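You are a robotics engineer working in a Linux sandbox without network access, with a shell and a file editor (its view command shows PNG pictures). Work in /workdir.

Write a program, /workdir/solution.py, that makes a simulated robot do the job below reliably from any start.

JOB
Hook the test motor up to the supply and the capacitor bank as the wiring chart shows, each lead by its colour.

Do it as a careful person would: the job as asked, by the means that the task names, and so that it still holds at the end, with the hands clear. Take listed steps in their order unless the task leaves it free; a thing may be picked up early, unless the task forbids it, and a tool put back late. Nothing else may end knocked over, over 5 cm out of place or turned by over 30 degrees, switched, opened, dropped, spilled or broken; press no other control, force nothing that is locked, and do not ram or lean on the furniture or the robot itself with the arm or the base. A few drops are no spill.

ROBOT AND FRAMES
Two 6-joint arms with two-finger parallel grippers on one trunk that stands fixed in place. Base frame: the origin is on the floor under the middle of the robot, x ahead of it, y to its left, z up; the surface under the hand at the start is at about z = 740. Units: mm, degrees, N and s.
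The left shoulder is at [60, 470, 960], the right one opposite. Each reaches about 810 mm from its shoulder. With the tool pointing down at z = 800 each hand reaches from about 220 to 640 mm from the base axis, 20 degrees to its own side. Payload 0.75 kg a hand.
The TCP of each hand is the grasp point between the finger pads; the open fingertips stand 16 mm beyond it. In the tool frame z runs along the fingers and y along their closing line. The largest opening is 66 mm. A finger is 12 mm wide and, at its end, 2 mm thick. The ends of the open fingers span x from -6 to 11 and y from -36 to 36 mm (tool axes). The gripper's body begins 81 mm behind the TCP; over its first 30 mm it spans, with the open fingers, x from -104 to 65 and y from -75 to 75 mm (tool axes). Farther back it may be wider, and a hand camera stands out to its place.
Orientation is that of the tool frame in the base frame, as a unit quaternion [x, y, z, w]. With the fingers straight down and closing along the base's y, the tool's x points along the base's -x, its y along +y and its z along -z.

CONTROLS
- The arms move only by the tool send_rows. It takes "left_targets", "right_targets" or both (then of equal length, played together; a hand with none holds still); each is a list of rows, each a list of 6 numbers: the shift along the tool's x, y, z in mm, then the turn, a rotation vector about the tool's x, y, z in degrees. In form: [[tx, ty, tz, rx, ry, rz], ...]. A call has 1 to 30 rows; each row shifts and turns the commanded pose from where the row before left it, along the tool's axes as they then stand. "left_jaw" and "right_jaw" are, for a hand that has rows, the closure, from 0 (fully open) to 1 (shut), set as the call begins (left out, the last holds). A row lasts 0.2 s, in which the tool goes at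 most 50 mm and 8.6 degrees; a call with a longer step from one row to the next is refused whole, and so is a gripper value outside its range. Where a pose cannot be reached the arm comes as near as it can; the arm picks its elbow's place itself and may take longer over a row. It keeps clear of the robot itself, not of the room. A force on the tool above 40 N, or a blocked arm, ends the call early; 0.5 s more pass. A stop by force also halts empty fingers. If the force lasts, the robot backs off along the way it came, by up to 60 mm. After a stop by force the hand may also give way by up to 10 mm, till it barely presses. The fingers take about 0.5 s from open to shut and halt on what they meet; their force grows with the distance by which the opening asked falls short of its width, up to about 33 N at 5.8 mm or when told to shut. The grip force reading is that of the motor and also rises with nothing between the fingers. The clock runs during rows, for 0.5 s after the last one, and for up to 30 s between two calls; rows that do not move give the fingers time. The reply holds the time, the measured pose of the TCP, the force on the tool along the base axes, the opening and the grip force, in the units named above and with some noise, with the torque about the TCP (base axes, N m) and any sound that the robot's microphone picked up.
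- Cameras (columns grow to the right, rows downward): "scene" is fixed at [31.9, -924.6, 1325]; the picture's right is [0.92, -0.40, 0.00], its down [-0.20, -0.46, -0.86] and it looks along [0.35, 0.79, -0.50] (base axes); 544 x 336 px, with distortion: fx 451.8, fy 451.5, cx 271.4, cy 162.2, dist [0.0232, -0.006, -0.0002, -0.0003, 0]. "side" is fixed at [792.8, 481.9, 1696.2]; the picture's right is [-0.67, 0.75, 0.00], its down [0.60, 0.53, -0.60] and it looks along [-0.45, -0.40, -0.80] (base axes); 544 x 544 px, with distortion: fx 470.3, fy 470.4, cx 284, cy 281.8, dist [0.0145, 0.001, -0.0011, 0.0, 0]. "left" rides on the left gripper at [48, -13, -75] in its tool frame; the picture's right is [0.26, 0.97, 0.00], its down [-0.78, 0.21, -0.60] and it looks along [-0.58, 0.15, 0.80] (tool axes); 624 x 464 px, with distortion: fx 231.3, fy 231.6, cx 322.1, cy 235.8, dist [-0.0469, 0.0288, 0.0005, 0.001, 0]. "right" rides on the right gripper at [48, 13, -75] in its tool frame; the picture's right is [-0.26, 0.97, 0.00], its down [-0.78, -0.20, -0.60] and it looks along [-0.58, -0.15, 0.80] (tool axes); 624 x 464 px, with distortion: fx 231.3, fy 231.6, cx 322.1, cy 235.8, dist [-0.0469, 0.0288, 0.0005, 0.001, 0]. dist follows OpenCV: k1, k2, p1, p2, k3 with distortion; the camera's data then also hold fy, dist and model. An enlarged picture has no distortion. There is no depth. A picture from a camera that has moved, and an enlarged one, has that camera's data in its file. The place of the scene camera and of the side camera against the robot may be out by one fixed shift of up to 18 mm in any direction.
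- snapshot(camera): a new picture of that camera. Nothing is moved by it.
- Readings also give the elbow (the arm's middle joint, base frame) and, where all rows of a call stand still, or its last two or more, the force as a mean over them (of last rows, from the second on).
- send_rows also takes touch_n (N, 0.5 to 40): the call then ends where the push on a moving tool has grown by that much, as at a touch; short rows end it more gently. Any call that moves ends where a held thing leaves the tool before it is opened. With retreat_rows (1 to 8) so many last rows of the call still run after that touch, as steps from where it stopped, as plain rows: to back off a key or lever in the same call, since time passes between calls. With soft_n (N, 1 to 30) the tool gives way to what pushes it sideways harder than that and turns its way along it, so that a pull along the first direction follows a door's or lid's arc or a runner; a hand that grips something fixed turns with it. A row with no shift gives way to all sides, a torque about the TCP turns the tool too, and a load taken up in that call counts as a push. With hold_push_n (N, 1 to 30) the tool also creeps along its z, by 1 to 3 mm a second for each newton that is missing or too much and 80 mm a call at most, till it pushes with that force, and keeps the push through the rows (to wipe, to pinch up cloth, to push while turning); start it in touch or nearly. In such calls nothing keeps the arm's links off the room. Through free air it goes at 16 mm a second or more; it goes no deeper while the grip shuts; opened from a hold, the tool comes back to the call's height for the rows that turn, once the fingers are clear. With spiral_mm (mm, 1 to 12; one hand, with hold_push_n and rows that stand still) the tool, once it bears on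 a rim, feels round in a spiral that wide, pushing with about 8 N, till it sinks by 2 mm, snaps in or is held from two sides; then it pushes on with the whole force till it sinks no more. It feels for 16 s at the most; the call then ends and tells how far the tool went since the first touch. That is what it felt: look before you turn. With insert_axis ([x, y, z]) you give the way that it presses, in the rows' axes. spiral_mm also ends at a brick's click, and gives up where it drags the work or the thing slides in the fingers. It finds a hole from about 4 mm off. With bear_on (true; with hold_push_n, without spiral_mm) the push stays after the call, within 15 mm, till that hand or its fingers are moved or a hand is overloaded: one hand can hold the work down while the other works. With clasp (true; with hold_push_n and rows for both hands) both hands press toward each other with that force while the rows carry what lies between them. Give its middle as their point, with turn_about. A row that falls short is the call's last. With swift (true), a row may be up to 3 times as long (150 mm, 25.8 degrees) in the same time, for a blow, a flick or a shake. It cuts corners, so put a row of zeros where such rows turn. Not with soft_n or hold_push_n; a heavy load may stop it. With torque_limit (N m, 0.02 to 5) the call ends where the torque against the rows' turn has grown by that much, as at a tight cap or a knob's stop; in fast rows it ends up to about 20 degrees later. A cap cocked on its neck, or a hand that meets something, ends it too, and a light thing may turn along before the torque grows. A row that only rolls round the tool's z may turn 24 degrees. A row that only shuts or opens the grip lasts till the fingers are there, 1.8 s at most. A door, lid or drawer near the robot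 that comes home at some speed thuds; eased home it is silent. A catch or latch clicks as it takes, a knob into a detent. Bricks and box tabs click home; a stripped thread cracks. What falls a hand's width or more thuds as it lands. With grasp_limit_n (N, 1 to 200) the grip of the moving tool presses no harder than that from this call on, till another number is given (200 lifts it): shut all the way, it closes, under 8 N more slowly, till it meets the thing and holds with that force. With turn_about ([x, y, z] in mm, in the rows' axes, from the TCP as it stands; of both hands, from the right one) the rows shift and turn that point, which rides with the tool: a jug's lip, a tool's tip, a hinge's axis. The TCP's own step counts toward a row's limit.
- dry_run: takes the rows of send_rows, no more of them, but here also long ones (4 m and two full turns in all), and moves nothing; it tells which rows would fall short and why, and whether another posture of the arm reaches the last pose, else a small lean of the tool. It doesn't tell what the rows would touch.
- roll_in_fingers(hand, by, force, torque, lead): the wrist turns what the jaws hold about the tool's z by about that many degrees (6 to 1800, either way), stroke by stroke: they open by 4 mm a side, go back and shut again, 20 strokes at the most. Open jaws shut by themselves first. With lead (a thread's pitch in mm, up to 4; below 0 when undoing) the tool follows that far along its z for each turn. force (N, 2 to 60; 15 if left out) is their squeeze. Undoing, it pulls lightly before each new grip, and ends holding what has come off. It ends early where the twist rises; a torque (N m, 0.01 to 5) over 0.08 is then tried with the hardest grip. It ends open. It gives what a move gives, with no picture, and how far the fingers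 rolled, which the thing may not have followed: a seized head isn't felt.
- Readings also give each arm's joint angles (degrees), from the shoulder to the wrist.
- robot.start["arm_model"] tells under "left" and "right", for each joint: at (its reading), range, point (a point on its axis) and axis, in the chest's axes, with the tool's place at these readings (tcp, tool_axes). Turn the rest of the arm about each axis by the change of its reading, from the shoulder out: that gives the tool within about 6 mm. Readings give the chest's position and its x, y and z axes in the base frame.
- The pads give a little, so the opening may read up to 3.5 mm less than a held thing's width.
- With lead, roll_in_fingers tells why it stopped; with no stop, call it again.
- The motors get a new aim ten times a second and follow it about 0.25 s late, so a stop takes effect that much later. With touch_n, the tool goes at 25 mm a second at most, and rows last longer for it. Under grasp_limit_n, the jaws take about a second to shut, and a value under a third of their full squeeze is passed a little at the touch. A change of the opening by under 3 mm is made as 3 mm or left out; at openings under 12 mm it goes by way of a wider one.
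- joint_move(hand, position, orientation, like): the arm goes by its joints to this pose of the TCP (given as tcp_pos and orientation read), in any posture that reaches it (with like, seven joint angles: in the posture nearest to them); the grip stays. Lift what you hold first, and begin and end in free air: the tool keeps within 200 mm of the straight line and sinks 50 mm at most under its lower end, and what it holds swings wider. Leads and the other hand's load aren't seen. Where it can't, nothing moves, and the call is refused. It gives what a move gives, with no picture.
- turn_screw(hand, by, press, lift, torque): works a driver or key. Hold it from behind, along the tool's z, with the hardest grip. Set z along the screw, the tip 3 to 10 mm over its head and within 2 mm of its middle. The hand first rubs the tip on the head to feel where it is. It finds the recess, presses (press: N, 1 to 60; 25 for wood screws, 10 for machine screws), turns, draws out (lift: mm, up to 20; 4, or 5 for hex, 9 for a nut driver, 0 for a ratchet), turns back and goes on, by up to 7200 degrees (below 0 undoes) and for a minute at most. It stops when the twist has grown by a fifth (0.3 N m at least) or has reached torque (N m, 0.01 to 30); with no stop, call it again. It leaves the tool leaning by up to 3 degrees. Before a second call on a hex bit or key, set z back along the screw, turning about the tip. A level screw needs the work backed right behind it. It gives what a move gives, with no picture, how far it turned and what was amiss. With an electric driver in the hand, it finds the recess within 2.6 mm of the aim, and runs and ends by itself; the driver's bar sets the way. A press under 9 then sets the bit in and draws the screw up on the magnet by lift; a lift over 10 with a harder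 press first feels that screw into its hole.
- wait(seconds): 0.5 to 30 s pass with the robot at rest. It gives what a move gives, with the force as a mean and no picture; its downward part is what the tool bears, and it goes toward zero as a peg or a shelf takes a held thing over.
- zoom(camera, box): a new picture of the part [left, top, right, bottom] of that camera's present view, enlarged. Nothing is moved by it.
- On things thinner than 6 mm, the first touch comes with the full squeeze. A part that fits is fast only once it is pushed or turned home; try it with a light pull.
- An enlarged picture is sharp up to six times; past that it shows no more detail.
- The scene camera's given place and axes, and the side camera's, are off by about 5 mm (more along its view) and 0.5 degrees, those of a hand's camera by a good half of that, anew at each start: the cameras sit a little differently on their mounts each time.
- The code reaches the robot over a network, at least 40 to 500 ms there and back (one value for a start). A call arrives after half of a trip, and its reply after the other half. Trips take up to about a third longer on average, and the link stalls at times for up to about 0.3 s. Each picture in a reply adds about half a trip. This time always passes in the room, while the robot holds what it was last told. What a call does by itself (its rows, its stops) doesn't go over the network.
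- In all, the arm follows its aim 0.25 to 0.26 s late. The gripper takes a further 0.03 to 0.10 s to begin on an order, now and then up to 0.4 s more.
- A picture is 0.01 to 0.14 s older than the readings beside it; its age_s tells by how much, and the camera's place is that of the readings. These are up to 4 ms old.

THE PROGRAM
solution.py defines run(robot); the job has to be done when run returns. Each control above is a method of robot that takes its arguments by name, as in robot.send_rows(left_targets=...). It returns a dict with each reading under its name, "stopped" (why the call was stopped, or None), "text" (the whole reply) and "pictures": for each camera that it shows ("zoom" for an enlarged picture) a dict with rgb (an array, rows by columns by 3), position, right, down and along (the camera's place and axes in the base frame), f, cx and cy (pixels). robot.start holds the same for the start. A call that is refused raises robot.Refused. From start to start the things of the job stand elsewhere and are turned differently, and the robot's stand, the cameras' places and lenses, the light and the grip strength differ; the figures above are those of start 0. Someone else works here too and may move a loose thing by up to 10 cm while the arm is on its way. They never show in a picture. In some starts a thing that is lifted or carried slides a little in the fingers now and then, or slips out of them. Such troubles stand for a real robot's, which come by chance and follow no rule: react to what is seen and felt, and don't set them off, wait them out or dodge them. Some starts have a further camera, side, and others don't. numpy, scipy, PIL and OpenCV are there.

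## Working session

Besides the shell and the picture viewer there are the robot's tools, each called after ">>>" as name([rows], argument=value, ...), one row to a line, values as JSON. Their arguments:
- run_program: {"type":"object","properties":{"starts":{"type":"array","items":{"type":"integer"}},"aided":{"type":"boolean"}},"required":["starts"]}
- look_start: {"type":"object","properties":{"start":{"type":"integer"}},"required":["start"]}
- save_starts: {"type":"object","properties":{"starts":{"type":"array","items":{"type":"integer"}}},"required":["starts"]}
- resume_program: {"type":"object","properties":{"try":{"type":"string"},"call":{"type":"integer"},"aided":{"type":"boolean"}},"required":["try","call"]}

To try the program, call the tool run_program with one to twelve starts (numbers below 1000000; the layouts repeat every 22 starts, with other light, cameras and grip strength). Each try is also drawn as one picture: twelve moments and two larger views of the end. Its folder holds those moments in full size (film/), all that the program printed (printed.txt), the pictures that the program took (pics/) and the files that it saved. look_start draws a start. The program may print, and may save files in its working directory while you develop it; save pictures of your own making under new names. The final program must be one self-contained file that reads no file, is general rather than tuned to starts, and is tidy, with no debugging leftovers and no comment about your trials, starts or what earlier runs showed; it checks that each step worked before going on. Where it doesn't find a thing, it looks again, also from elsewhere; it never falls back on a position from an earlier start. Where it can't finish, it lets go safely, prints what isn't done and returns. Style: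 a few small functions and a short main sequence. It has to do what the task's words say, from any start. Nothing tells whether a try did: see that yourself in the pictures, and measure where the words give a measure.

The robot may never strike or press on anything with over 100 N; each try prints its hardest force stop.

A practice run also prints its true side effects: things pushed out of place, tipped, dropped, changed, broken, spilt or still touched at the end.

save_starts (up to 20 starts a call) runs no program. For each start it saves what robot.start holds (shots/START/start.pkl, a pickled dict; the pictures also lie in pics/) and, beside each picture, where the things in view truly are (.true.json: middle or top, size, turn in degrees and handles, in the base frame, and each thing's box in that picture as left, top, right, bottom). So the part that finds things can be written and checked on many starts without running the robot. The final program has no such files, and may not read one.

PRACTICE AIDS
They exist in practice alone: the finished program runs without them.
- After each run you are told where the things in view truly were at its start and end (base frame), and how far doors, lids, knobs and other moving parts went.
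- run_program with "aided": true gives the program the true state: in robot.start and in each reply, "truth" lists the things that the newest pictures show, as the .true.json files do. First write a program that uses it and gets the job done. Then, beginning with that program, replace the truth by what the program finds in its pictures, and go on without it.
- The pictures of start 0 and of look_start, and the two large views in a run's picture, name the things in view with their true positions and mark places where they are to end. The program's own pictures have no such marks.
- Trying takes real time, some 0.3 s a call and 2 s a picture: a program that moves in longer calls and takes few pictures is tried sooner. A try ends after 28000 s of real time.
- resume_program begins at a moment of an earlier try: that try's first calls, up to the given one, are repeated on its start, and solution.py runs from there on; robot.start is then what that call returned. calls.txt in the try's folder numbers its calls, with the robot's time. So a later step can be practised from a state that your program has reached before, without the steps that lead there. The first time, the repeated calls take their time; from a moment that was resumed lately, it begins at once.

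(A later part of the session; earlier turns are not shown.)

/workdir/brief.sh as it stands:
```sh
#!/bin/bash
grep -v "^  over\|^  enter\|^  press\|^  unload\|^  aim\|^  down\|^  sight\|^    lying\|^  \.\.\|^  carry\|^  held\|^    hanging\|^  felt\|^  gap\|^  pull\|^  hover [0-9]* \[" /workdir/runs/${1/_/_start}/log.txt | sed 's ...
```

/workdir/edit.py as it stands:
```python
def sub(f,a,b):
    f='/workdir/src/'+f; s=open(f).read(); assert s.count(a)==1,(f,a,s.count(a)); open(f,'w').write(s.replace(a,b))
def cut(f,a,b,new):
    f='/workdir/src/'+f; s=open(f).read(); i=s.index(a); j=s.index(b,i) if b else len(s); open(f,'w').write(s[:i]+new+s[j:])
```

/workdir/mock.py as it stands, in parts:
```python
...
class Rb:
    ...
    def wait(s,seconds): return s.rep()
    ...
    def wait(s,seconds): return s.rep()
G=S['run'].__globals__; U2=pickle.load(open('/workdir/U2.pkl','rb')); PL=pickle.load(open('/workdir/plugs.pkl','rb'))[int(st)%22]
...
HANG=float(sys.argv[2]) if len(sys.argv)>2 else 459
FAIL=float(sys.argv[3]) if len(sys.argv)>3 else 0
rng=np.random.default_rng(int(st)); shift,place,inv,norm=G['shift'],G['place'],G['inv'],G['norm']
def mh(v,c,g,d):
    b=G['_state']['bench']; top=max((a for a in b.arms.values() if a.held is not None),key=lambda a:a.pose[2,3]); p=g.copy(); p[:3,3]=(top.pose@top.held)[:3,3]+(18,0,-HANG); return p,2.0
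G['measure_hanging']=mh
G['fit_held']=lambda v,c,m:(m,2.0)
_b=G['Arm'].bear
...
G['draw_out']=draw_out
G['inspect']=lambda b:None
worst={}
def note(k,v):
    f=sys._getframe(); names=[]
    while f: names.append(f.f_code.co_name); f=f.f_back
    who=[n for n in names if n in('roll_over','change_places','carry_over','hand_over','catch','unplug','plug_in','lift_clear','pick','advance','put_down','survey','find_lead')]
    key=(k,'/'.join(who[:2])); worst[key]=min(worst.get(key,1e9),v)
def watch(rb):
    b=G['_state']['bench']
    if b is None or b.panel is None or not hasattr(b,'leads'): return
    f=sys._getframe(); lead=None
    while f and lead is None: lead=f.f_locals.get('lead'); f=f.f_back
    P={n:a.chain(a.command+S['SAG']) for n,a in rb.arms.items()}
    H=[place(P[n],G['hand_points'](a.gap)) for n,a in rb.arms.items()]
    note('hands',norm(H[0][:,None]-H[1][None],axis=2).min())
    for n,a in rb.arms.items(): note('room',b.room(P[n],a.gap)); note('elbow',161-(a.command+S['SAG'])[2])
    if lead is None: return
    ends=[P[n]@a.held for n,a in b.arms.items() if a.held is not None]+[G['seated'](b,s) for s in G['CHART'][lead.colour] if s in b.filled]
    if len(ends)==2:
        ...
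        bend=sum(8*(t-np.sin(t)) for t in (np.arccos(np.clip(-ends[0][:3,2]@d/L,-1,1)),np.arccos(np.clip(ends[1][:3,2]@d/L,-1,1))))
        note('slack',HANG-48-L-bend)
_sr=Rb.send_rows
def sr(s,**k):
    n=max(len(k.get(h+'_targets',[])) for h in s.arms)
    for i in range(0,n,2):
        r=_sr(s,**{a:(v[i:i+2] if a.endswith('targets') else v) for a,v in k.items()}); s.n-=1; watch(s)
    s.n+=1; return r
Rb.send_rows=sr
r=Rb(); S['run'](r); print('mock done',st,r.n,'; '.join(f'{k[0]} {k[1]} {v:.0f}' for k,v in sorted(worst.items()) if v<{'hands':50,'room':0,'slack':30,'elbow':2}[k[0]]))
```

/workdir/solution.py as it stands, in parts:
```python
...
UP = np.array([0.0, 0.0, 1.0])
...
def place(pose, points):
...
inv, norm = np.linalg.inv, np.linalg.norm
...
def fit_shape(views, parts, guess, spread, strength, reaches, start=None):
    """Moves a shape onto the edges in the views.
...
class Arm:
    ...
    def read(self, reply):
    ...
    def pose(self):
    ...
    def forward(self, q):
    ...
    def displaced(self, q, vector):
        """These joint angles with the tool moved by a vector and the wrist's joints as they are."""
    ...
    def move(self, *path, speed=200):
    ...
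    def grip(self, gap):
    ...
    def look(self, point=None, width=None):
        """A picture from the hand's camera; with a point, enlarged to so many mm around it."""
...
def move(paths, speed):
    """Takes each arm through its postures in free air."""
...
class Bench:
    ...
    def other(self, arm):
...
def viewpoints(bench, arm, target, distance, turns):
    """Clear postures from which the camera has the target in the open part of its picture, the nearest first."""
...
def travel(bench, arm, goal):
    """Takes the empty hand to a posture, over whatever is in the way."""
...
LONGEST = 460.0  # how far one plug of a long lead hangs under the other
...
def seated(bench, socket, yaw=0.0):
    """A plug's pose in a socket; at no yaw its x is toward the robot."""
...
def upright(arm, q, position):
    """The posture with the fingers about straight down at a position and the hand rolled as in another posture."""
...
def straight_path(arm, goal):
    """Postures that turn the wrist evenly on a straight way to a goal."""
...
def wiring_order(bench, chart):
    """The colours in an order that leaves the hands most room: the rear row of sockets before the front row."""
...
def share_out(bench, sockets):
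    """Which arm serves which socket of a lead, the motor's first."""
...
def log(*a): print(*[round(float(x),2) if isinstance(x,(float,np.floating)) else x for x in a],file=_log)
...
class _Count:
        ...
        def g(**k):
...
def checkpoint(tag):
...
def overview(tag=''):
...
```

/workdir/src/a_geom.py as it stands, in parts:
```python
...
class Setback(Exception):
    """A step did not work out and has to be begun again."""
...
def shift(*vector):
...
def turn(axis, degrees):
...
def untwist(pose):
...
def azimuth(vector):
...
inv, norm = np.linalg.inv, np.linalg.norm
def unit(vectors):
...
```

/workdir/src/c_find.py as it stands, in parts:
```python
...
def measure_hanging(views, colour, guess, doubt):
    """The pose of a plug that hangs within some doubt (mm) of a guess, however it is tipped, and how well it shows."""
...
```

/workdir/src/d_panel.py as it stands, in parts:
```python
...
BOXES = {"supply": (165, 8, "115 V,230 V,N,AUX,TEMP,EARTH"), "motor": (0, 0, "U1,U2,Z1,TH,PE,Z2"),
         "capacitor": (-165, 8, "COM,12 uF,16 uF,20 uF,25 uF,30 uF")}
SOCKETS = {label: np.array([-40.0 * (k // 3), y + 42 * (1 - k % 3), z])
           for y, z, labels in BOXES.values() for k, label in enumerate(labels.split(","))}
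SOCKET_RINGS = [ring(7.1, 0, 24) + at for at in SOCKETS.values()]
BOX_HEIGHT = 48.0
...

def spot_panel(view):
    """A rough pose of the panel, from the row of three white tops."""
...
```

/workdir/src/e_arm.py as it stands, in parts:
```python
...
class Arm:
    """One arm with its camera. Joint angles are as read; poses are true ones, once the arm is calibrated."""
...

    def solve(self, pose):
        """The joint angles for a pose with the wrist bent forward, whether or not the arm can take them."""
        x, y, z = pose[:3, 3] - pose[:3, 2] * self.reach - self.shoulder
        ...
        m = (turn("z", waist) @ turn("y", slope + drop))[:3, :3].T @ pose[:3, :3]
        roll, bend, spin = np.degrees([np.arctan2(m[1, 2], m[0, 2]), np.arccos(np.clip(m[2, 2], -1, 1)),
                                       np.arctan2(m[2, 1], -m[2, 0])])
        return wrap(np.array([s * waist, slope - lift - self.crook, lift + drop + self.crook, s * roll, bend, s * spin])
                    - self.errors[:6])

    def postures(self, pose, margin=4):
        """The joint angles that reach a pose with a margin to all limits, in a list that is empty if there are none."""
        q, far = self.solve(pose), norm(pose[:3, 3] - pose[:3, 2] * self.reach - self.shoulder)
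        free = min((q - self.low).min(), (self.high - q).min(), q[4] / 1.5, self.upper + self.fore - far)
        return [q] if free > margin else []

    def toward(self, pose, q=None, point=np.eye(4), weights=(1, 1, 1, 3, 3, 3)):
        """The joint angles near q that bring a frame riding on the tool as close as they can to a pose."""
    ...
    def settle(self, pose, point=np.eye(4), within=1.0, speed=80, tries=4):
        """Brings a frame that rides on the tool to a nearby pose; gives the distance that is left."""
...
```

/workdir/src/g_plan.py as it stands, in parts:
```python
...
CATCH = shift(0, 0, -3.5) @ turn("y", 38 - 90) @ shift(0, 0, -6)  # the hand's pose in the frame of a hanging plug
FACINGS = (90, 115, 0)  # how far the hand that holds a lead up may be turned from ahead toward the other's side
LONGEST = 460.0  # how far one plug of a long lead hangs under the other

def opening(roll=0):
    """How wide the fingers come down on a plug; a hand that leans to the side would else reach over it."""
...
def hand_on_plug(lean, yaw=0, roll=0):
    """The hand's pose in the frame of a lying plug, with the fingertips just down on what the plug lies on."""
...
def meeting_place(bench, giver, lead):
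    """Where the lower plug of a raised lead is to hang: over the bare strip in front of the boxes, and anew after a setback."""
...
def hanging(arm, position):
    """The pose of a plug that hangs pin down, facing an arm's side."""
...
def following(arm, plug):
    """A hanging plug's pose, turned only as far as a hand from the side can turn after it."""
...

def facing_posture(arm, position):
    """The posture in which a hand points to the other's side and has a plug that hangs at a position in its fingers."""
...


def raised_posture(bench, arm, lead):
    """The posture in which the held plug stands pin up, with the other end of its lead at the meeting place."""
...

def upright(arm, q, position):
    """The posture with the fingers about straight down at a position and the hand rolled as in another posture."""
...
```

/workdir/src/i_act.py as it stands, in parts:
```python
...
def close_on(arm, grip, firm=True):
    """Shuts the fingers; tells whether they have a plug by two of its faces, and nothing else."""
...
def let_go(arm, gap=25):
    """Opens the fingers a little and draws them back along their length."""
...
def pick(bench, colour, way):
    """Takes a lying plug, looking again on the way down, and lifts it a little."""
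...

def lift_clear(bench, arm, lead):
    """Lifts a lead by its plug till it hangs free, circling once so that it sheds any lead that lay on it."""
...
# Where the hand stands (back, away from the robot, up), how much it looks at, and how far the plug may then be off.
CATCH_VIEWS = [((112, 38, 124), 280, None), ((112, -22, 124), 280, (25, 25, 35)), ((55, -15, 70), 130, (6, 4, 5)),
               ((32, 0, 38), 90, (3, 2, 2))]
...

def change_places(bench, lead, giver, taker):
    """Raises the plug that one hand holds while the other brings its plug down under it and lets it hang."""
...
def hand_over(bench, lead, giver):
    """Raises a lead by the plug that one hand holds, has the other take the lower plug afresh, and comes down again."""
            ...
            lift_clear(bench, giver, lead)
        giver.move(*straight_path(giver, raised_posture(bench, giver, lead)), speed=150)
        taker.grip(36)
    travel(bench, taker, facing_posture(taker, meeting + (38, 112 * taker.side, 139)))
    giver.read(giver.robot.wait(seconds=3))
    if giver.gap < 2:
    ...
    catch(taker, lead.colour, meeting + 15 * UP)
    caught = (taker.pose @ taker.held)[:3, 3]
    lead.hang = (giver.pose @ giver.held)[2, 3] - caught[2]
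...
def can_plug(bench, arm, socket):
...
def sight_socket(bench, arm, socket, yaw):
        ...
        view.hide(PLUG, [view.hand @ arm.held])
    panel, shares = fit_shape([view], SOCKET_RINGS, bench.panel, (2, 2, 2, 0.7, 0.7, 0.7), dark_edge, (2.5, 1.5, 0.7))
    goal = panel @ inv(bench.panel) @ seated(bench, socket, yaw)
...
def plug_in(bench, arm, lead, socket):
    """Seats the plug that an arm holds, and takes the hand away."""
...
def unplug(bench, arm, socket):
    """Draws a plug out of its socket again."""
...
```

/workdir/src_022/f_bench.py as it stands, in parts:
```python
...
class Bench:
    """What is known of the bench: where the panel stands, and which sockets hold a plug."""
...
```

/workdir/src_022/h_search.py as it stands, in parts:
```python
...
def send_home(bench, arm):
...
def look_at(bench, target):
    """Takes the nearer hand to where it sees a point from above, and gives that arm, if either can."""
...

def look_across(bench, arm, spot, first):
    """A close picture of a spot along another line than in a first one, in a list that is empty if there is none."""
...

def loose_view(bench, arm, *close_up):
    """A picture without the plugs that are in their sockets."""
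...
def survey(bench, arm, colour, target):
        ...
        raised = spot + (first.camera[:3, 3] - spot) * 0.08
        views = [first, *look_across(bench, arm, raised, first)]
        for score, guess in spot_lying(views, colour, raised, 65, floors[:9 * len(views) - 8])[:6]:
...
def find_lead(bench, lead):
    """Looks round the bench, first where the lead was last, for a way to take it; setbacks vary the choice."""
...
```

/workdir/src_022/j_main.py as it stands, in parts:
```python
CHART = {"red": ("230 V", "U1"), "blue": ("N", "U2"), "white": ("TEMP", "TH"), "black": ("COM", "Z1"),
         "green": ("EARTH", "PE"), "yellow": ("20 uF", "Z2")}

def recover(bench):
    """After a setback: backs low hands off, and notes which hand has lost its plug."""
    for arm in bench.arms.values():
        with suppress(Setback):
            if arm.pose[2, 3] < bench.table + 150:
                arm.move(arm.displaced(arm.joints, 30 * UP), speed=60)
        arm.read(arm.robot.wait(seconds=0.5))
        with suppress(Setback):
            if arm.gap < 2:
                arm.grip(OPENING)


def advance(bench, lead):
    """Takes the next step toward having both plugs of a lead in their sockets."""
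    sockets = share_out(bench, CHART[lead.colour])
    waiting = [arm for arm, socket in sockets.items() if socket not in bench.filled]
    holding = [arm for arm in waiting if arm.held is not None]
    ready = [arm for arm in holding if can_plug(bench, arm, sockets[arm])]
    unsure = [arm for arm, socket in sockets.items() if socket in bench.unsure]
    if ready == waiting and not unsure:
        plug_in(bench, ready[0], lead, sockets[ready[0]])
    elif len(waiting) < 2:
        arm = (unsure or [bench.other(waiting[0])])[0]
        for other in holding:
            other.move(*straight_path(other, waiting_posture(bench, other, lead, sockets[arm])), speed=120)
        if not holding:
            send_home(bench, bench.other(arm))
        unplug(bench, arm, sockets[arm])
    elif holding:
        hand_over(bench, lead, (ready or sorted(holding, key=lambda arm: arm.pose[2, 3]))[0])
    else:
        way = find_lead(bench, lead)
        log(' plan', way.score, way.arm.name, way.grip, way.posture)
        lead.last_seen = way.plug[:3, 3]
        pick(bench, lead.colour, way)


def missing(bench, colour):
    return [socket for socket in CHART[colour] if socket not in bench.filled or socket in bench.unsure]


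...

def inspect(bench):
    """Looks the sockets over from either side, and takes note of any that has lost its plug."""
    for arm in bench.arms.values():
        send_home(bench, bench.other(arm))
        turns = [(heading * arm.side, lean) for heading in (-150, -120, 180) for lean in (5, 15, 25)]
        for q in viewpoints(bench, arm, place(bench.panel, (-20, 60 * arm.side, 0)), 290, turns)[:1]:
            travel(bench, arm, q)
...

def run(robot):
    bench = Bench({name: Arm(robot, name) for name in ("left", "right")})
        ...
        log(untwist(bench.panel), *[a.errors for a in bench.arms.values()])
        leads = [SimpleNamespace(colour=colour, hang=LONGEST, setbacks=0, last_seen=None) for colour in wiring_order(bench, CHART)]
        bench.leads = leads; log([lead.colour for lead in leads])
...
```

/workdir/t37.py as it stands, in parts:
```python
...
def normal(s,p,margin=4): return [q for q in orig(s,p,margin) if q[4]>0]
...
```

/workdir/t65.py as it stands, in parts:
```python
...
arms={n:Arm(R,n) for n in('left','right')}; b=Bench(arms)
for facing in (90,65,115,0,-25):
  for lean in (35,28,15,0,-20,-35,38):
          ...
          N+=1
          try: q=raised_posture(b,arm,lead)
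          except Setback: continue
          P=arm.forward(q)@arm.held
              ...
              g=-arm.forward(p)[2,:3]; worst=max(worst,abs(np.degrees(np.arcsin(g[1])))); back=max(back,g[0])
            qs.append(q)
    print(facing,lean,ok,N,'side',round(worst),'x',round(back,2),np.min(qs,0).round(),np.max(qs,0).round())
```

```bash
cd /workdir && python3 - <<'E'
from edit import *
cut('j_main.py','def recover','def run(robot)','''def recover(bench):
    """After a setback: backs low hands off, and notes which hand has lost its plug."""
    for arm in bench.arms.values():
        with suppress(Setback):
            if arm.pose[2, 3] < bench.table + 150:
                arm.move(arm.displaced(arm.joints, 30 * UP), speed=60)
        arm.read(arm.robot.wait(seconds=0.5))
        with suppress(Setback):
            if arm.gap < 2:
                arm.grip(opening())


def missing(bench, colour):
    return [socket for socket in CHART[colour] if socket not in bench.filled or socket in bench.unsure]


def put_down(bench, lead):
    """Empties both hands; a lead that is in no socket is laid beside the boxes, to be taken afresh."""
    holding = sorted((arm for arm in bench.arms.values() if arm.held is not None), key=lambda arm: arm.pose[2, 3])
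    for arm in holding:
        if arm is holding[-1] and not bench.filled.keys() & CHART[lead.colour]:
            lead.last_seen, lead.facings = place(bench.panel, (20, 400 * arm.side, -BOX_HEIGHT)), lead.facings[::-1]
            with suppress(Setback):
                lay(arm, lead.last_seen)
        with suppress(Setback):
            let_go(arm, 40)
            send_home(bench, arm)


def advance(bench, lead):
    """Takes the next step toward having both plugs of a lead in their sockets."""
    sockets = share_out(bench, CHART[lead.colour])
    waiting = [arm for arm, socket in sockets.items() if socket not in bench.filled]
    holding = [arm for arm in waiting if arm.held is not None]
    ready = [arm for arm in holding if can_plug(bench, arm, sockets[arm])]
    unsure = [arm for arm, socket in sockets.items() if socket in bench.unsure]
    if ready == waiting and not unsure:
        plug_in(bench, ready[0], lead, sockets[ready[0]])
    elif len(waiting) < 2:
        arm = (unsure or [bench.other(waiting[0])])[0]
        if not holding or norm((holding[0].pose - seated(bench, sockets[arm]))[:3, 3]) < 240:
            put_down(bench, lead)
            send_home(bench, bench.other(arm))
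        unplug(bench, arm, sockets[arm])
    elif holding and lead.hand_overs < 4:
        lead.hand_overs += 1
        hand_over(bench, lead, (ready or sorted(holding, key=lambda arm: arm.pose[2, 3]))[0])
    else:
        put_down(bench, lead)
        way = find_lead(bench, lead)
        log(' plan', way.score, way.arm.name, way.grip, way.posture)
        lead.last_seen, lead.hand_overs = way.plug[:3, 3], 0
        pick(bench, lead.colour, way)


def connect(bench, lead):
    """Gets both plugs of a lead into their sockets, or lays it down after too many setbacks."""
    limit = lead.setbacks + 10
    for _ in range(40):
        if not missing(bench, lead.colour) or lead.setbacks >= limit:
            break
        checkpoint(lead.colour)
        try:
            advance(bench, lead)
        except Setback as setback:
            log(' setback', setback)
            overview('setback')
            lead.setbacks += 1
            recover(bench)
            if isinstance(setback, Stop):  # the cord may be caught on something
                put_down(bench, lead)
    overview(lead.colour)
    put_down(bench, lead)


def inspect(bench):
    """Looks at each box along two lines, and takes note of any socket that shows empty along both."""
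    for y, z, _ in BOXES.values():
        middle = place(bench.panel, (-20, y, z))
        arm = look_at(bench, middle)
        views = [] if arm is None else [arm.look(middle, 180)]
        if views and move_across(bench, arm, middle, views[0]):
            views.append(arm.look(middle, 180))
            shares = np.min([fit_panel(view, bench.panel)[1] for view in views], axis=0)
            log('  inspect', views[0].n, {s: round(float(share), 2) for s, share in zip(SOCKETS, shares) if share})
            for socket, share in zip(SOCKETS, shares):
                if share > 0.8:
                    bench.filled.pop(socket, None)
                    bench.unsure.discard(socket)


''')
sub('j_main.py','leads = [SimpleNamespace(colour=colour, hang=LONGEST, setbacks=0, last_seen=None) for colour in wiring_order(bench, CHART)]',
 '''leads = [SimpleNamespace(colour=colour, hang=LONGEST, facings=FACINGS, last_seen=None, setbacks=0, hand_overs=0)
                 for colour in wiring_order(bench, CHART)]''')
sub('j_main.py','''            inspect(bench)
        if not any(missing(bench, lead.colour) for lead in leads):
            break
''','''            inspect(bench)
        if not any(missing(bench, lead.colour) for lead in leads):
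            break
    for arm in bench.arms.values():
        send_home(bench, arm)
''')
sub('d_panel.py','def spot_panel(view):','''def fit_panel(view, panel):
    """The panel's pose as a picture has it, and how much of each socket's rim shows."""
    return fit_shape([view], SOCKET_RINGS, panel, (2, 2, 2, 0.7, 0.7, 0.7), dark_edge, (2.5, 1.5, 0.7))


def spot_panel(view):''')
sub('i_act.py','fit_shape([view], SOCKET_RINGS, bench.panel, (2, 2, 2, 0.7, 0.7, 0.7), dark_edge, (2.5, 1.5, 0.7))','fit_panel(view, bench.panel)')
cut('h_search.py','def look_across','def loose_view','''def move_across(bench, arm, spot, first):
    """Takes the hand to where it sees a spot along another line than in a first picture; tells whether it could."""
    for q in viewpoints(bench, arm, spot, 280, product(range(0, 360, 20), (5, 20, 35))):
        if unit(spot - first.camera[:3, 3]) @ unit(spot - (arm.forward(q) @ arm.mount)[:3, 3]) < 0.94:
            travel(bench, arm, q)
            return True
    return False


''')
sub('h_search.py','views = [first, *look_across(bench, arm, raised, first)]','views = [first, loose_view(bench, arm, raised, 130)] if move_across(bench, arm, raised, first) else [first]')
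sub('i_act.py','def lift_clear(','''def lay(arm, spot):
    """Takes a held lead sideways at its height, and brings its plug down to a spot on the bench."""
    down = upright(arm, arm.joints, spot + 35 * UP)
    beside = arm.displaced(arm.joints, (0, spot[1] - arm.pose[1, 3], max(spot[2] + 250 - arm.pose[2, 3], 0)))
    arm.move(*straight_path(arm, beside), speed=120)
    arm.move(*straight_path(arm, arm.displaced(down, 150 * UP)), down, speed=120)


def lift_clear(''')
E
python3 - <<'E'
s=open('/workdir/mock.py').read()
s=s.replace("G['fit_held']=lambda v,c,m:(m,2.0)","G['fit_held']=lambda v,m:(m,2.0)")
s=s.replace("p=g.copy(); p[:3,3]=(top.pose@top.held)[:3,3]+(18,0,-HANG); return p,2.0","p=G['hanging'](b.other(top),place(top.pose@top.held,(-18,0,0))-(0,0,HANG))@G['twist']((0,0,0,*(rng.normal(size=3)*(KINK,KINK/4,KINK/3)))) if d[0]>10 else g; TW.clear(); TW['on']=1; return p,2.0")
s=s.replace("rng=np.random.default_rng(int(st));","KINK=float(sys.argv[4]) if len(sys.argv)>4 else 0; TW={}\nrng=np.random.default_rng(int(st));")
s=s.replace("G['inspect']=lambda b:None\n","G['fit_panel']=lambda v,p:(p,np.zeros(18))\n")
s=s.replace("'put_down','survey'","'put_down','lay','inspect','survey'")
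s=s.replace("        note('slack',HANG-48-L-bend)","""        note('slack',HANG-48-L-bend)
        if 'on' in TW:
            E=sorted([(n,P[n]@a.held) for n,a in b.arms.items() if a.held is not None]+[(a.name,G['seated'](b,s,b.filled[s])) for a,s in G['share_out'](b,G['CHART'][lead.colour]).items() if s in b.filled],key=lambda e:e[0]); A,B=E[0][1],E[1][1]
            t=np.linspace(0,1,60)[:,None]; h=max(HANG-48-L,0)*0.8+20; a0,b0=e if False else (place(A,(0,0,-24)),place(B,(0,0,-24)))
            c=(1-t)**3*a0+3*t*(1-t)**2*(a0-A[:3,2]*h+(10,0,0))+3*t*t*(1-t)*(b0-B[:3,2]*h+(10,0,0))+t**3*b0
            T=G['unit'](np.vstack([-A[:3,2],np.diff(c,axis=0),B[:3,2]])); x=A[:3,0]
            for u,w in zip(T,T[1:]): x=x-(x@w)/(1+u@w+1e-9)*(u+w)
            ang=np.degrees(np.arctan2(x@B[:3,1],x@B[:3,0]))
            if 'a' not in TW: TW['0']=TW['a']=ang
            TW['a']+=G['wrap'](ang-TW['a']); TW['last']=round(TW['a']-TW['0'])
            if b.filled.keys()>=set(G['CHART'][lead.colour]) and 'said' not in TW: TW['said']=1; print(lead.colour,'twist',TW['last'],end='; ')""")
open('/workdir/mock.py','w').write(s)
E
./mk.sh; time python3 mock.py 5 ; sed -i 's/^FACINGS = (90, 115, 0)/FACINGS = (0, 90)/' solution.py; python3 mock.py 5; ./mk.sh
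```

```text
black twist 528; blue twist -558; red twist -558; green twist 547; white twist -567; Not done: the yellow lead is not plugged into 20 uF.
Not done: the yellow lead is not plugged into Z2.
mock done 5 1193 room plug_in/advance -3; slack change_places/hand_over 25; slack roll_over/hand_over 22
black twist 67; blue twist -97; red twist -96; green twist 85; white twist -106; Not done: the yellow lead is not plugged into 20 uF.
Not done: the yellow lead is not plugged into Z2.
mock done 5 1196 room plug_in/advance -3; slack change_places/hand_over 24; slack roll_over/hand_over 24
real	1m58.450s
user	1m53.346s
sys	0m2.042s
```

```bash
cd /workdir && python3 - <<'E'
from edit import *
sub('e_arm.py','''    def solve(self, pose):
        """The joint angles for a pose with the wrist bent forward, whether or not the arm can take them."""''','''    def solve(self, pose, way=1):
        """The joint angles for a pose with the wrist bent forward (1) or back (-1), whether or not the arm can take them."""''')
sub('e_arm.py','''        roll, bend, spin = np.degrees([np.arctan2(m[1, 2], m[0, 2]), np.arccos(np.clip(m[2, 2], -1, 1)),
                                       np.arctan2(m[2, 1], -m[2, 0])])
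''','''        roll, spin = azimuth(way * m[:, 2]), azimuth(way * m[2] * (-1, 1, 1))
        bend = way * np.degrees(np.arccos(np.clip(m[2, 2], -1, 1)))
''')
sub('e_arm.py','def postures(self, pose, margin=4):','def postures(self, pose, margin=4, way=1):')
sub('e_arm.py','q, far = self.solve(pose), norm','q, far = self.solve(pose, way), norm')
sub('e_arm.py','(self.high - q).min(), q[4] / 1.5,','(self.high - q).min(), abs(q[4]) / 1.5,')
sub('g_plan.py','''FACINGS = (90, 115, 0)  # how far the hand that holds a lead up may be turned from ahead toward the other's side
''','')
cut('g_plan.py','def raised_posture','def upright','''def raised_posture(bench, arm, lead, facing=0):
    """The posture in which the held plug stands pin up, with the other end of its lead at the meeting place.

    The hand is turned by facing from ahead toward the other's side, and rolled so that coming down will not twist the cord.
    """
    top = shift(meeting_place(bench, arm, lead) + lead.hang * UP) @ turn("z", 180 - facing * arm.side) @ shift(18, 0, 0)
    for tilt, way in product((0, 20, 40, 60, 80), (1, -1)):
        for q in arm.postures(top @ turn("y", -tilt) @ inv(arm.held), way=way):
            if q[3] + q[5] < 0:
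                return q
    raise Setback("the lead cannot be raised")


''')
sub('g_plan.py','''def facing_posture(''','''def awkwardness(arm, plug):
    """By how many degrees a hand would fall short of following a hanging plug's tilt."""
    return np.degrees(norm(following(arm, plug)[:3, 2] - plug[:3, 2]))


def facing_posture(''')
cut('i_act.py','CATCH_VIEWS = ','def change_places','''FAR_VIEWS = [((112, 38, 124), 280, None), ((112, -22, 124), 280, (25, 25, 35))]
NEAR_VIEWS = [((55, -15, 70), 130, (6, 4, 5)), ((32, 0, 38), 90, (3, 2, 2))]


def sight_hanging(arm, colour, plug, stations, views):
    """Looks at a hanging plug from some stations and adds these views to the earlier ones; gives its pose."""
    for (back, ahead, up), width, doubt in stations:
        arm.move(arm.toward(following(arm, plug) @ shift(back, ahead * arm.side, -up) @ CATCH), speed=100)
        views.append(arm.look(plug[:3, 3], width))
        if doubt:
            plug, quality = measure_hanging(views[-3:], colour, plug, doubt)
            if quality < 1.25:
                raise Setback("the hanging plug is not in sight")
    return plug


def present(bench, lead, giver, taker):
    """Has a lead hang still, turned if its lower plug is tipped the wrong way for the taker; gives that plug's pose."""
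    for facing in (0, 90):
        giver.move(*straight_path(giver, raised_posture(bench, giver, lead, facing)), speed=150)
        position = meeting_place(bench, giver, lead) + 15 * UP
        if not facing:
            travel(bench, taker, facing_posture(taker, position + (38, 112 * taker.side, 124)))
        giver.read(giver.robot.wait(seconds=3 + facing / 30))
        if giver.gap < 2:
            raise Setback("the lead has slipped out of the fingers")
        views = []
        plug = sight_hanging(taker, lead.colour, hanging(taker, position), FAR_VIEWS, views)
        log('  awkward', facing, awkwardness(taker, plug), awkwardness(taker, turn("z", -90 * giver.side) @ plug), giver.joints)
        if awkwardness(taker, plug) < max(9, awkwardness(taker, turn("z", -90 * giver.side) @ plug)):
            break
    return sight_hanging(taker, lead.colour, plug, NEAR_VIEWS, views)


def catch(arm, seen):
    """Takes a hanging plug that the hand stands close to."""
    plug = following(arm, seen)
    arm.move(arm.toward(plug @ shift(14, 0, -12) @ CATCH), speed=80)
    arm.settle(plug @ CATCH, within=1.2, speed=50, tries=3)
    log('  catch', untwist(inv(hanging(arm, plug[:3, 3])) @ plug)[3:], untwist(inv(plug) @ seen)[3:], untwist(inv(plug @ CATCH) @ arm.pose), arm.joints)
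    if not close_on(arm, CATCH):
        let_go(arm, 36)
        raise Setback("the fingers did not close on the hanging plug")


''')
cut('i_act.py','        giver.move(*straight_path(giver, raised_posture(bench, giver, lead)), speed=150)\n        taker.grip(36)','    caught = ','''        taker.grip(36)
    catch(taker, present(bench, lead, giver, taker))
''')
sub('j_main.py','lead.last_seen, lead.facings = place(bench.panel, (20, 400 * arm.side, -BOX_HEIGHT)), lead.facings[::-1]','lead.last_seen = place(bench.panel, (20, 400 * arm.side, -BOX_HEIGHT))')
sub('j_main.py',' facings=FACINGS,','')
E
python3 - <<'E'
s=open('/workdir/t65.py').read()
s=s.replace("(90,65,115,0,-25)","(90,0)").replace("raised_posture(b,arm,lead)","raised_posture(b,arm,lead,facing)")
s=s.replace("            qs.append(q)","""            qs.append(q)
            if facing:
              arm.joints=raised_posture(b,arm,lead)
              for p in straight_path(arm,q):
                g=-arm.forward(p)[2,:3]; w2=max(w2,abs(np.degrees(np.arcsin(g[1]))))""").replace("qs=[]","qs=[];w2=0;bad=0").replace("round(worst),","round(worst),round(w2),'bad',bad,").replace("except Setback: continue","except Setback: bad+=1; continue")
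open('/workdir/t65.py','w').write(s)
E
python3 t65.py; grep -c flipped runs/02[12]_*/log.txt
```

```text
90 35 88 88 side 17 13 bad 0 x -0.36 [  39.  -15.   91.  -47.  -70. -142.] [  55.    2.  120.  -32.  -49. -116.]
90 28 88 88 side 15 11 bad 0 x -0.36 [  38.  -17.   88.  -58.  -64. -135.] [  54.   -0.  119.  -40.  -43. -107.]
90 15 88 88 side 14 9 bad 0 x -0.36 [  36.  -20.   81.  -80.  -57. -113.] [ 52.  -2. 114. -63. -38. -87.]
90 0 88 88 side 12 11 bad 0 x -0.39 [  35.  -21.   67. -115.  -58.  -82.] [ 51.   0. 104. -94. -40. -57.]
runs/021_start26/log.txt:0
runs/021_start28/log.txt:0
runs/021_start33/log.txt:0
runs/021_start66/log.txt:4
runs/022_start25/log.txt:0
runs/022_start31/log.txt:0
runs/022_start37/log.txt:0
runs/022_start48/log.txt:0Traceback (most recent call last):
  File "/workdir/t65.py", line 24, in <module>
    arm.joints=raised_posture(b,arm,lead)
               ~~~~~~~~~~~~~~^^^^^^^^^^^^
  File "<string>", line 985, in raised_posture
dev.Setback: the lead cannot be raised
```

```bash
cd /workdir && cat > t66.py <<'E'
from dev import *
U2=pickle.load(open('U2.pkl','rb'))
class R: start=pickle.load(open('shots/0/start.pkl','rb'))
arms={n:Arm(R,n) for n in('left','right')}; b=Bench(arms)
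for facing in (0,90):
 for lean in (0,-20,-35):
  for L in (0,5,3,8):
    b.panel=shift(*U2[L][:2],788); arm=arms['left']; arm.held=inv(hand_on_plug(lean)); lead=SimpleNamespace(hang=460,setbacks=0)
    top = shift(meeting_place(b, arm, lead) + lead.hang * UP) @ turn("z", 180 - facing * arm.side) @ shift(18, 0, 0)
    print(facing,lean,L,b.panel[0,3].round(),[(tilt,way,q[3:].round().tolist()) for tilt in (-40,-20,0,20,40,60) for way in(1,-1) for q in arm.postures(top @ turn("y", -tilt) @ inv(arm.held), way=way)][:5])
E
python3 t66.py; grep -h -B3 "cannot be raised" runs/02[12]_*/log.txt | cut -c1-150 | head -30
```

```text
0 0 0 337.0 [(-40, 1, [-130.0, 92.0, -92.0]), (-40, -1, [50.0, -92.0, 88.0]), (-20, 1, [-111.0, 92.0, -105.0]), (-20, -1, [69.0, -92.0, 75.0]), (0, 1, [-95.0, 98.0, -124.0])]
0 0 5 439.0 [(-40, 1, [-130.0, 81.0, -84.0]), (-40, -1, [50.0, -81.0, 96.0]), (-20, 1, [-108.0, 80.0, -101.0]), (-20, -1, [72.0, -80.0, 79.0]), (0, 1, [-88.0, 86.0, -123.0])]
0 0 3 392.0 [(-40, 1, [-130.0, 86.0, -87.0]), (-40, -1, [50.0, -86.0, 93.0]), (-20, 1, [-110.0, 86.0, -102.0]), (-20, -1, [70.0, -86.0, 78.0]), (0, 1, [-91.0, 92.0, -122.0])]
0 0 8 446.0 [(-40, 1, [-130.0, 80.0, -83.0]), (-40, -1, [50.0, -80.0, 97.0]), (-20, 1, [-108.0, 79.0, -100.0]), (-20, -1, [72.0, -79.0, 80.0]), (0, 1, [-87.0, 86.0, -123.0])]
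0 -20 0 337.0 [(-40, 1, [-111.0, 93.0, -105.0]), (-40, -1, [69.0, -93.0, 75.0]), (-20, 1, [-95.0, 98.0, -124.0]), (-20, -1, [85.0, -98.0, 56.0])]
0 -20 5 439.0 [(-40, 1, [-108.0, 80.0, -101.0]), (-40, -1, [72.0, -80.0, 79.0]), (-20, 1, [-88.0, 86.0, -123.0]), (-20, -1, [92.0, -86.0, 57.0])]
0 -20 3 392.0 [(-40, 1, [-110.0, 86.0, -102.0]), (-40, -1, [70.0, -86.0, 78.0]), (-20, 1, [-91.0, 92.0, -122.0]), (-20, -1, [89.0, -92.0, 58.0])]
0 -20 8 446.0 [(-40, 1, [-108.0, 79.0, -100.0]), (-40, -1, [72.0, -79.0, 80.0]), (-20, 1, [-87.0, 86.0, -123.0]), (-20, -1, [93.0, -86.0, 57.0])]
0 -35 0 337.0 [(-40, 1, [-99.0, 96.0, -118.0]), (-40, -1, [81.0, -96.0, 62.0])]
0 -35 5 439.0 [(-40, 1, [-93.0, 84.0, -116.0]), (-40, -1, [87.0, -84.0, 64.0])]
0 -35 3 392.0 [(-40, 1, [-95.0, 90.0, -116.0]), (-40, -1, [85.0, -90.0, 64.0])]
0 -35 8 446.0 [(-40, 1, [-92.0, 83.0, -116.0]), (-40, -1, [88.0, -83.0, 64.0])]
90 0 0 337.0 [(-40, 1, [149.0, 54.0, 42.0]), (-40, -1, [-31.0, -54.0, -138.0]), (-20, 1, [112.0, 38.0, 77.0]), (-20, -1, [-68.0, -38.0, -103.0]), (0, 1, [65.0, 44.0, 123.0])]
90 0 5 439.0 [(-40, 1, [140.0, 61.0, 56.0]), (-40, -1, [-40.0, -61.0, -124.0]), (-20, 1, [109.0, 51.0, 84.0]), (-20, -1, [-71.0, -51.0, -96.0]), (0, 1, [74.0, 57.0, 117.0])]
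90 0 3 392.0 [(-40, 1, [144.0, 58.0, 51.0]), (-40, -1, [-36.0, -58.0, -129.0]), (-20, 1, [111.0, 46.0, 81.0]), (-20, -1, [-69.0, -46.0, -99.0]), (0, 1, [71.0, 51.0, 118.0])]
90 0 8 446.0 [(-40, 1, [140.0, 61.0, 57.0]), (-40, -1, [-40.0, -61.0, -123.0]), (-20, 1, [109.0, 52.0, 84.0]), (-20, -1, [-71.0, -52.0, -96.0]), (0, 1, [74.0, 57.0, 117.0])]
90 -20 0 337.0 [(-40, 1, [112.0, 38.0, 77.0]), (-40, -1, [-68.0, -38.0, -103.0]), (-20, 1, [65.0, 44.0, 123.0]), (-20, -1, [-115.0, -44.0, -57.0]), (0, 1, [38.0, 68.0, 149.0])]
90 -20 5 439.0 [(-40, 1, [109.0, 51.0, 84.0]), (-40, -1, [-71.0, -51.0, -96.0]), (-20, 1, [74.0, 57.0, 117.0]), (-20, -1, [-106.0, -57.0, -63.0]), (0, 1, [49.0, 79.0, 144.0])]
90 -20 3 392.0 [(-40, 1, [111.0, 46.0, 81.0]), (-40, -1, [-69.0, -46.0, -99.0]), (-20, 1, [71.0, 51.0, 118.0]), (-20, -1, [-109.0, -51.0, -62.0]), (0, 1, [45.0, 73.0, 144.0])]
90 -20 8 446.0 [(-40, 1, [109.0, 52.0, 84.0]), (-40, -1, [-71.0, -52.0, -96.0]), (-20, 1, [74.0, 57.0, 117.0]), (-20, -1, [-106.0, -57.0, -63.0]), (0, 1, [49.0, 80.0, 144.0])]
90 -35 0 337.0 [(-40, 1, [76.0, 41.0, 113.0]), (-40, -1, [-104.0, -41.0, -67.0]), (-20, 1, [43.0, 61.0, 144.0]), (-20, -1, [-137.0, -61.0, -36.0])]
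90 -35 5 439.0 [(-40, 1, [82.0, 54.0, 109.0]), (-40, -1, [-98.0, -54.0, -71.0]), (-20, 1, [54.0, 71.0, 138.0]), (-20, -1, [-126.0, -71.0, -42.0])]
90 -35 3 392.0 [(-40, 1, [80.0, 48.0, 110.0]), (-40, -1, [-100.0, -48.0, -70.0]), (-20, 1, [50.0, 66.0, 139.0]), (-20, -1, [-130.0, -66.0, -41.0])]
90 -35 8 446.0 [(-40, 1, [83.0, 54.0, 109.0]), (-40, -1, [-97.0, -54.0, -71.0]), (-20, 1, [54.0, 72.0, 138.0]), (-20, -1, [-126.0, -72.0, -42.0])]
  gap 17.0
 setback the fingers did not close on the hanging plug
CHECKPOINT white call 908 clock 1769.8 view 240
 setback the lead cannot be raised
--
  down [-0.6  0.1 -0.3 -0.  -0.2 -0.3] 0.31 [-0.1 -0.4  9.3]
  gap 11.9
CHECKPOINT yellow call 1137 clock 2147.7 view 272
 setback the lead cannot be raised
CHECKPOINT yellow call 1142 clock 2153.0 view 272
 setback the lead cannot be raised
--
    hanging [272, 273, 274] [234.6 -59.7 918.7] [-4.2  0.6  3.1  2.1 -3.8 19.7] score 0.49 [0.3 0.3 0.3]
 setback the hanging plug is not in sight
CHECKPOINT yellow call 1168 clock 2199.4 view 275
 setback the lead cannot be raised
--
  gap 10.0
 setback the fingers did not close on the hanging plug
CHECKPOINT green call 764 clock 1442.7 view 183
 setback the lead cannot be raised
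CHECKPOINT green call 768 clock 1446.5 view 183
 setback the lead cannot be raised
--
  down [ 0.3  0.7  1.1 -0.2  0.2  0.3] -1.07 [-1.1  1.7 14.2]
  gap 11.9
CHECKPOINT green call 906 clock 1713.4 view 211
 setback the lead cannot be raised
```

```bash
cd /workdir && python3 - <<'E'
from edit import *
sub('g_plan.py','product((0, 20, 40, 60, 80), (1, -1))','product((0, 20, -20, 40, -40, 60), (1, -1))')
sub('g_plan.py','top @ turn("y", -tilt)','top @ turn("y", tilt)')
E
python3 t65.py; ./mk.sh; (python3 mock.py 0 459 0 25 & python3 mock.py 8 380 0.5 25; wait)
```

```text
90 35 88 88 side 17 13 bad 0 x -0.36 [  39.  -15.   91.  -47.  -70. -142.] [  55.    2.  120.  -32.  -49. -116.]
90 28 88 88 side 15 11 bad 0 x -0.36 [  38.  -17.   88.  -58.  -64. -135.] [  54.   -0.  119.  -40.  -43. -107.]
90 15 88 88 side 14 9 bad 0 x -0.36 [  36.  -20.   81.  -80.  -57. -113.] [ 52.  -2. 114. -63. -38. -87.]
90 0 88 88 side 12 11 bad 0 x -0.39 [  35.  -21.   67. -115.  -58.  -82.] [ 51.   0. 104. -94. -40. -57.]
90 -20 80 88 side 15 12 bad 0 x -0.44 [  36.  -16.   30. -142.  -82.  -55.] [  52.   15.   85. -125.  -55.  -31.]
90 -35 37 88 side 13 10 bad 0 x -0.48 [  36.  -11.   43. -151.  -85.  -42.] [  55.   11.   67. -125.  -61.  -31.]
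90 38 88 88 side 17 14 bad 0 x -0.36 [  41.  -14.   90.  -43.  -71. -145.] [  57.    4.  119.  -29.  -51. -119.]
0 35 88 88 side 18 0 bad 0 x -0.25 [  79.   12.   73. -127.   79.  -95.] [  95.   15.   89. -124.  101.  -74.]
0 28 88 88 side 17 0 bad 0 x -0.24 [  80.   12.   69. -119.   78. -100.] [  96.   14.   86. -117.   99.  -79.]
0 15 88 88 side 15 0 bad 0 x -0.23 [  82.   12.   57. -107.   79. -109.] [  99.   16.   78. -102.   98.  -89.]
0 0 88 88 side 14 0 bad 0 x -0.21 [  83.   13.   32.  -95.   83. -124.] [ 100.   24.   66.  -86.   99. -101.]
0 -20 44 88 side 14 0 bad 0 x -0.17 [  82.   20.   32.  -95.   84. -124.] [ 100.   24.   40.  -69.  107. -117.]
0 -35 0 88 side 13 0 bad 0 x -0.18 [  82.   17.   43.  -99.   82. -118.] [  99.   20.   48.  -73.  104. -113.]
0 38 88 88 side 18 0 bad 0 x -0.26 [  77.   12.   73. -130.   78.  -93.] [  93.   16.   89. -127.  100.  -72.]
red twist -48; blue twist -47; black twist -78; white twist -52; green twist -56; Not done: the yellow lead is not plugged into 20 uF.
Not done: the yellow lead is not plugged into Z2.
mock done 8 1783 hands  39; hands carry_over/plug_in 46; hands catch/hand_over 24; hands change_places/hand_over 23; hands hand_over/advance 18; hands plug_in/advance 37; hands roll_over/hand_over 37; room pick/advance -1; room plug_in/advance -3; room unplug/advance -3; slack change_places/hand_over 25; slack roll_over/hand_over 12
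black twist 82; blue twist -94; red twist -116; green twist 19; Not done: the white lead is not plugged into TEMP.
Not done: the white lead is not plugged into TH.
Not done: the yellow lead is not plugged into 20 uF.
Not done: the yellow lead is not plugged into Z2.
mock done 0 3716 room plug_in/advance -2; slack change_places/hand_over 18; slack roll_over/hand_over 9
```

```bash
cd /workdir && grep -A6 "CHECKPOINT white" /tmp/mock0/log.txt | head -30 | cut -c1-200; python3 -c "
import pickle;PL=pickle.load(open('plugs.pkl','rb'));print([(k,p[:3,3].round()) for k,p in PL[0]])"; ls runs/022_start37/*.pkl runs/022_start48/*.pkl | tr '\n' ' ' | sed 's#runs/022_start##g'; ./brief.sh 022_37 | grep -A12 "CP green" | head -40
```

```text
CHECKPOINT white call 747 clock 0.0 view 219
 plugs []
 plugs [(array([ 202., -262.,  -41.]), 16, 0, np.float32(0.52)), (array([ 207., -304.,  -41.]), 10, 0, np.float32(0.12))]
 plan -4.81 right (35, 0, -12) [ 22.   35.  112.2 -91.5  16.6 -85.3]
  hover 224 [-1.  0.  0.  0. -0.  0.]
  hover 225 [-1.  0.  0.  0. -0.  0.]
  down [-3.4 -1.3  4.8  0.  -0.  -0. ] -6.04 [0 0 0]
--
CHECKPOINT white call 777 clock 0.0 view 227
  awkward 0 4.62 4.09 [  94.9   12.6   74.5 -125.5   92.5  -95.3]
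  catch [-0.1  5.  -2.3] [-3.   3.5 -3.3] [ 0.1 -0.   0.  -0.   0.   0. ] [ 68.1  17.3 105.8  51.3  18.1 -63.6]
  gap 11.9
  hang 459.0 [-2.9  1.1  0.8]
  held 231 [ 0.  0.  0. -0.  0.  0.] 2.0 11.9
  held 232 [ 0.  0. -0.  0. -0.  0.] 2.0 11.9
CHECKPOINT white call 801 clock 0.0 view 233
  awkward 0 4.24 4.77 [  93.2   13.1   75.9 -128.1   91.7  -93.1]
  catch [5.8 2.7 0.1] [3.  3.  0.6] [ 0.1  0.1  0.   0.   0.  -0. ] [ 68.3  16.8 109.7  67.9  13.7 -86. ]
  gap 11.9
  hang 459.08 [-1.5 -6.4 -5.3]
  held 237 [ 0.  0.  0. -0.  0. -0.] 2.0 11.9
  held 238 [ 0.  0.  0. -0. -0.  0.] 2.0 11.9
CHECKPOINT white call 827 clock 0.0 view 239
  awkward 0 4.24 4.15 [  93.2   13.1   75.9 -128.1   91.7  -93.1]
  catch [-15.8  -2.3  -1.4] [-2.8 -3.2 -2.8] [ 0.1  0.1  0.   0.   0.  -0. ] [ 60.7  20.8 107.5  84.2  33.9 -90.6]
  gap 11.9
  hang 459.07 [-1.6 -6.4 -5.2]
  held 243 [0. 0. 0. 0. 0. 0.] 2.0 11.9
  held 244 [ 0.  0.  0. -0.  0. -0.] 2.0 11.9
CHECKPOINT white call 853 clock 0.0 view 245
[('red', array([405., 361., 747.])), ('red', array([397., 316., 746.])), ('blue', array([376., 484., 746.])), ('blue', array([417., 450., 746.])), ('green', array([465., 221., 746.])), ('green', array([449., 179., 746.])), ('white', array([ 539., -299.,  746.])), ('white', array([ 544., -340.,  746.])), ('black', array([ 579., -437.,  746.])), ('black', array([ 565., -479.,  746.]))]
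37/cp_1014.pkl 37/cp_1038.pkl 37/cp_1051.pkl 37/cp_1081.pkl 37/cp_1096.pkl 37/cp_1125.pkl 37/cp_1148.pkl 37/cp_1157.pkl 37/cp_1187.pkl 37/cp_119.pkl 37/cp_1226.pkl 37/cp_1253.pkl 37/cp_1281.pkl 37/cp_1311.pkl 37/cp_1341.pkl 37/cp_141.pkl 37/cp_1419.pkl 37/cp_1448.pkl 37/cp_1470.pkl 37/cp_170.pkl 37/cp_200.pkl 37/cp_221.pkl 37/cp_244.pkl 37/cp_273.pkl 37/cp_302.pkl 37/cp_323.pkl 37/cp_344.pkl 37/cp_365.pkl 37/cp_393.pkl 37/cp_421.pkl 37/cp_43.pkl 37/cp_452.pkl 37/cp_474.pkl 37/cp_501.pkl 37/cp_526.pkl 37/cp_555.pkl 37/cp_586.pkl 37/cp_626.pkl 37/cp_647.pkl 37/cp_676.pkl 37/cp_68.pkl 37/cp_707.pkl 37/cp_734.pkl 37/cp_764.pkl 37/cp_768.pkl 37/cp_772.pkl 37/cp_795.pkl 37/cp_825.pkl 37/cp_843.pkl 37/cp_855.pkl 37/cp_881.pkl 37/cp_906.pkl 37/cp_911.pkl 37/cp_941.pkl 37/cp_972.pkl 37/cp_98.pkl 37/cp_985.pkl 48/cp_1016.pkl 48/cp_1048.pkl 48/cp_1073.pkl 48/cp_1105.pkl 48/cp_1128.pkl 48/cp_1153.pkl 48/cp_1183.pkl 48/cp_1203.pkl 48/cp_1215.pkl 48/cp_1227.pkl 48/cp_1239.pkl 48/cp_1251.pkl 48/cp_1263.pkl 48/cp_1275.pkl 48/cp_129.pkl 48/cp_1298.pkl 48/cp_1327.pkl 48/cp_1345.pkl 48/cp_1357.pkl 48/cp_1369.pkl 48/cp_1381.pkl 48/cp_1393.pkl 48/cp_1405.pkl 48/cp_1417.pkl 48/cp_150.pkl 48/cp_172.pkl 48/cp_197.pkl 48/cp_216.pkl 48/cp_228.pkl 48/cp_240.pkl 48/cp_252.pkl 48/cp_264.pkl 48/cp_276.pkl 48/cp_288.pkl 48/cp_307.pkl 48/cp_329.pkl 48/cp_360.pkl 48/cp_380.pkl 48/cp_39.pkl 48/cp_402.pkl 48/cp_420.pkl 48/cp_448.pkl 48/cp_475.pkl 48/cp_497.pkl 48/cp_521.pkl 48/cp_545.pkl 48/cp_569.pkl 48/cp_589.pkl 48/cp_619.pkl 48/cp_62.pkl 48/cp_649.pkl 48/cp_679.pkl 48/cp_69.pkl 48/cp_702.pkl 48/cp_744.pkl 48/cp_760.pkl 48/cp_790.pkl 48/cp_812.pkl 48/cp_850.pkl 48/cp_870.pkl 48/cp_901.pkl 48/cp_925.pkl 48/cp_948.pkl 48/cp_98.pkl CP green call 647 clock 1252.2 view 158
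 plugs [(([74, 169, -41]), -26, -1, np.float32(0.0))]
 plan -24.1 left (28, 0, -26) [23.4 40.8 98  68.8 24.3 126  ]
 setback the fingers did not close on the plug alone
CP green call 676 clock 1300.4 view 163
 plugs [(([72, 168, -41]), -26, -1, np.float32(0.0)), (([158, 239, -41]), 22, 0, np.float32(0.0))]
 plan -24.1 left (28, 0, -26) [23.6 40.7 98.4 69.2 24  125.9]
 setback the fingers did not close on the plug alone
CP green call 707 clock 1343.6 view 170
 plugs [(([70, 165, -41]), -28, -4, np.float32(0.0)), (([158, 239, -41]), 21, 3, np.float32(0.0))]
 plan -30.06 left (0, 0, -26) [23.2 54  65  30.9 64  161.5]
CP green call 734 clock 1380.4 view 179
 catch [-0.6 -0.2 -0.2 -0.1 -0  -0.2] [53.5 38.4 70  65.2 40  -71.8]
 setback the fingers did not close on the hanging plug
CP green call 764 clock 1442.7 view 183
 setback the lead cannot be raised
CP green call 768 clock 1446.5 view 183
 setback the lead cannot be raised
CP green call 772 clock 1450.4 view 183
 catch [-0.1 -0.9 -0.2 0.1 0.1 0  ] [51.4 30.7 84.2 79.7 37.5 -88.6]
 hang 413.1 [12.1 43.8 47.8]
CP green call 795 clock 1491.0 view 188
 catch [-0.6 0.5 0.7 0.1 -0  0.2] [53.1 27.2 95.6 70.8 31.1 -116.4]
 hang 432.38 [-11  4.7 -15.7]
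CP green call 825 clock 1555.4 view 194
 setback the hanging plug is not in sight
CP green call 843 clock 1593.7 view 196
 setback the hanging plug is not in sight
CP green call 855 clock 1611.0 view 198
 setback the hanging plug is not in sight
 inspect 200 {'115 V': np.float64(1.0), '230 V': np.float64(0.5), 'N': np.float64(0.6), 'AUX': np.float64(1.0), 'TEMP': np.float64(0.6), 'EARTH': np.f
 inspect 201 {'115 V': np.float64(0.0), '230 V': np.float64(0.0), 'N': np.float64(0.0), 'AUX': np.float64(0.0), 'TEMP': np.float64(0.0), 'EARTH': np.f
CP green call 881 clock 1673.4 view 202
 plugs [(([-142, 189, -41]), -32, -6, np.float32(0.01)), (([-196, 124, -41]), -38, 1, np.float32(0.11))]
 plan -22.94 left (0, 0, 0) [48.9 26.8 117.3 2.3 33.6 -163.1]
CP green call 906 clock 1713.4 view 211
 setback the lead cannot be raised
CP green call 911 clock 1719.0 view 211
 catch [0.1 0.5 0  0  -0.1 0.1] [47.9 19.5 94.7 64.1 50.1 -97.5]
 hang 411.38 [-29  -43.3 22.5]
```

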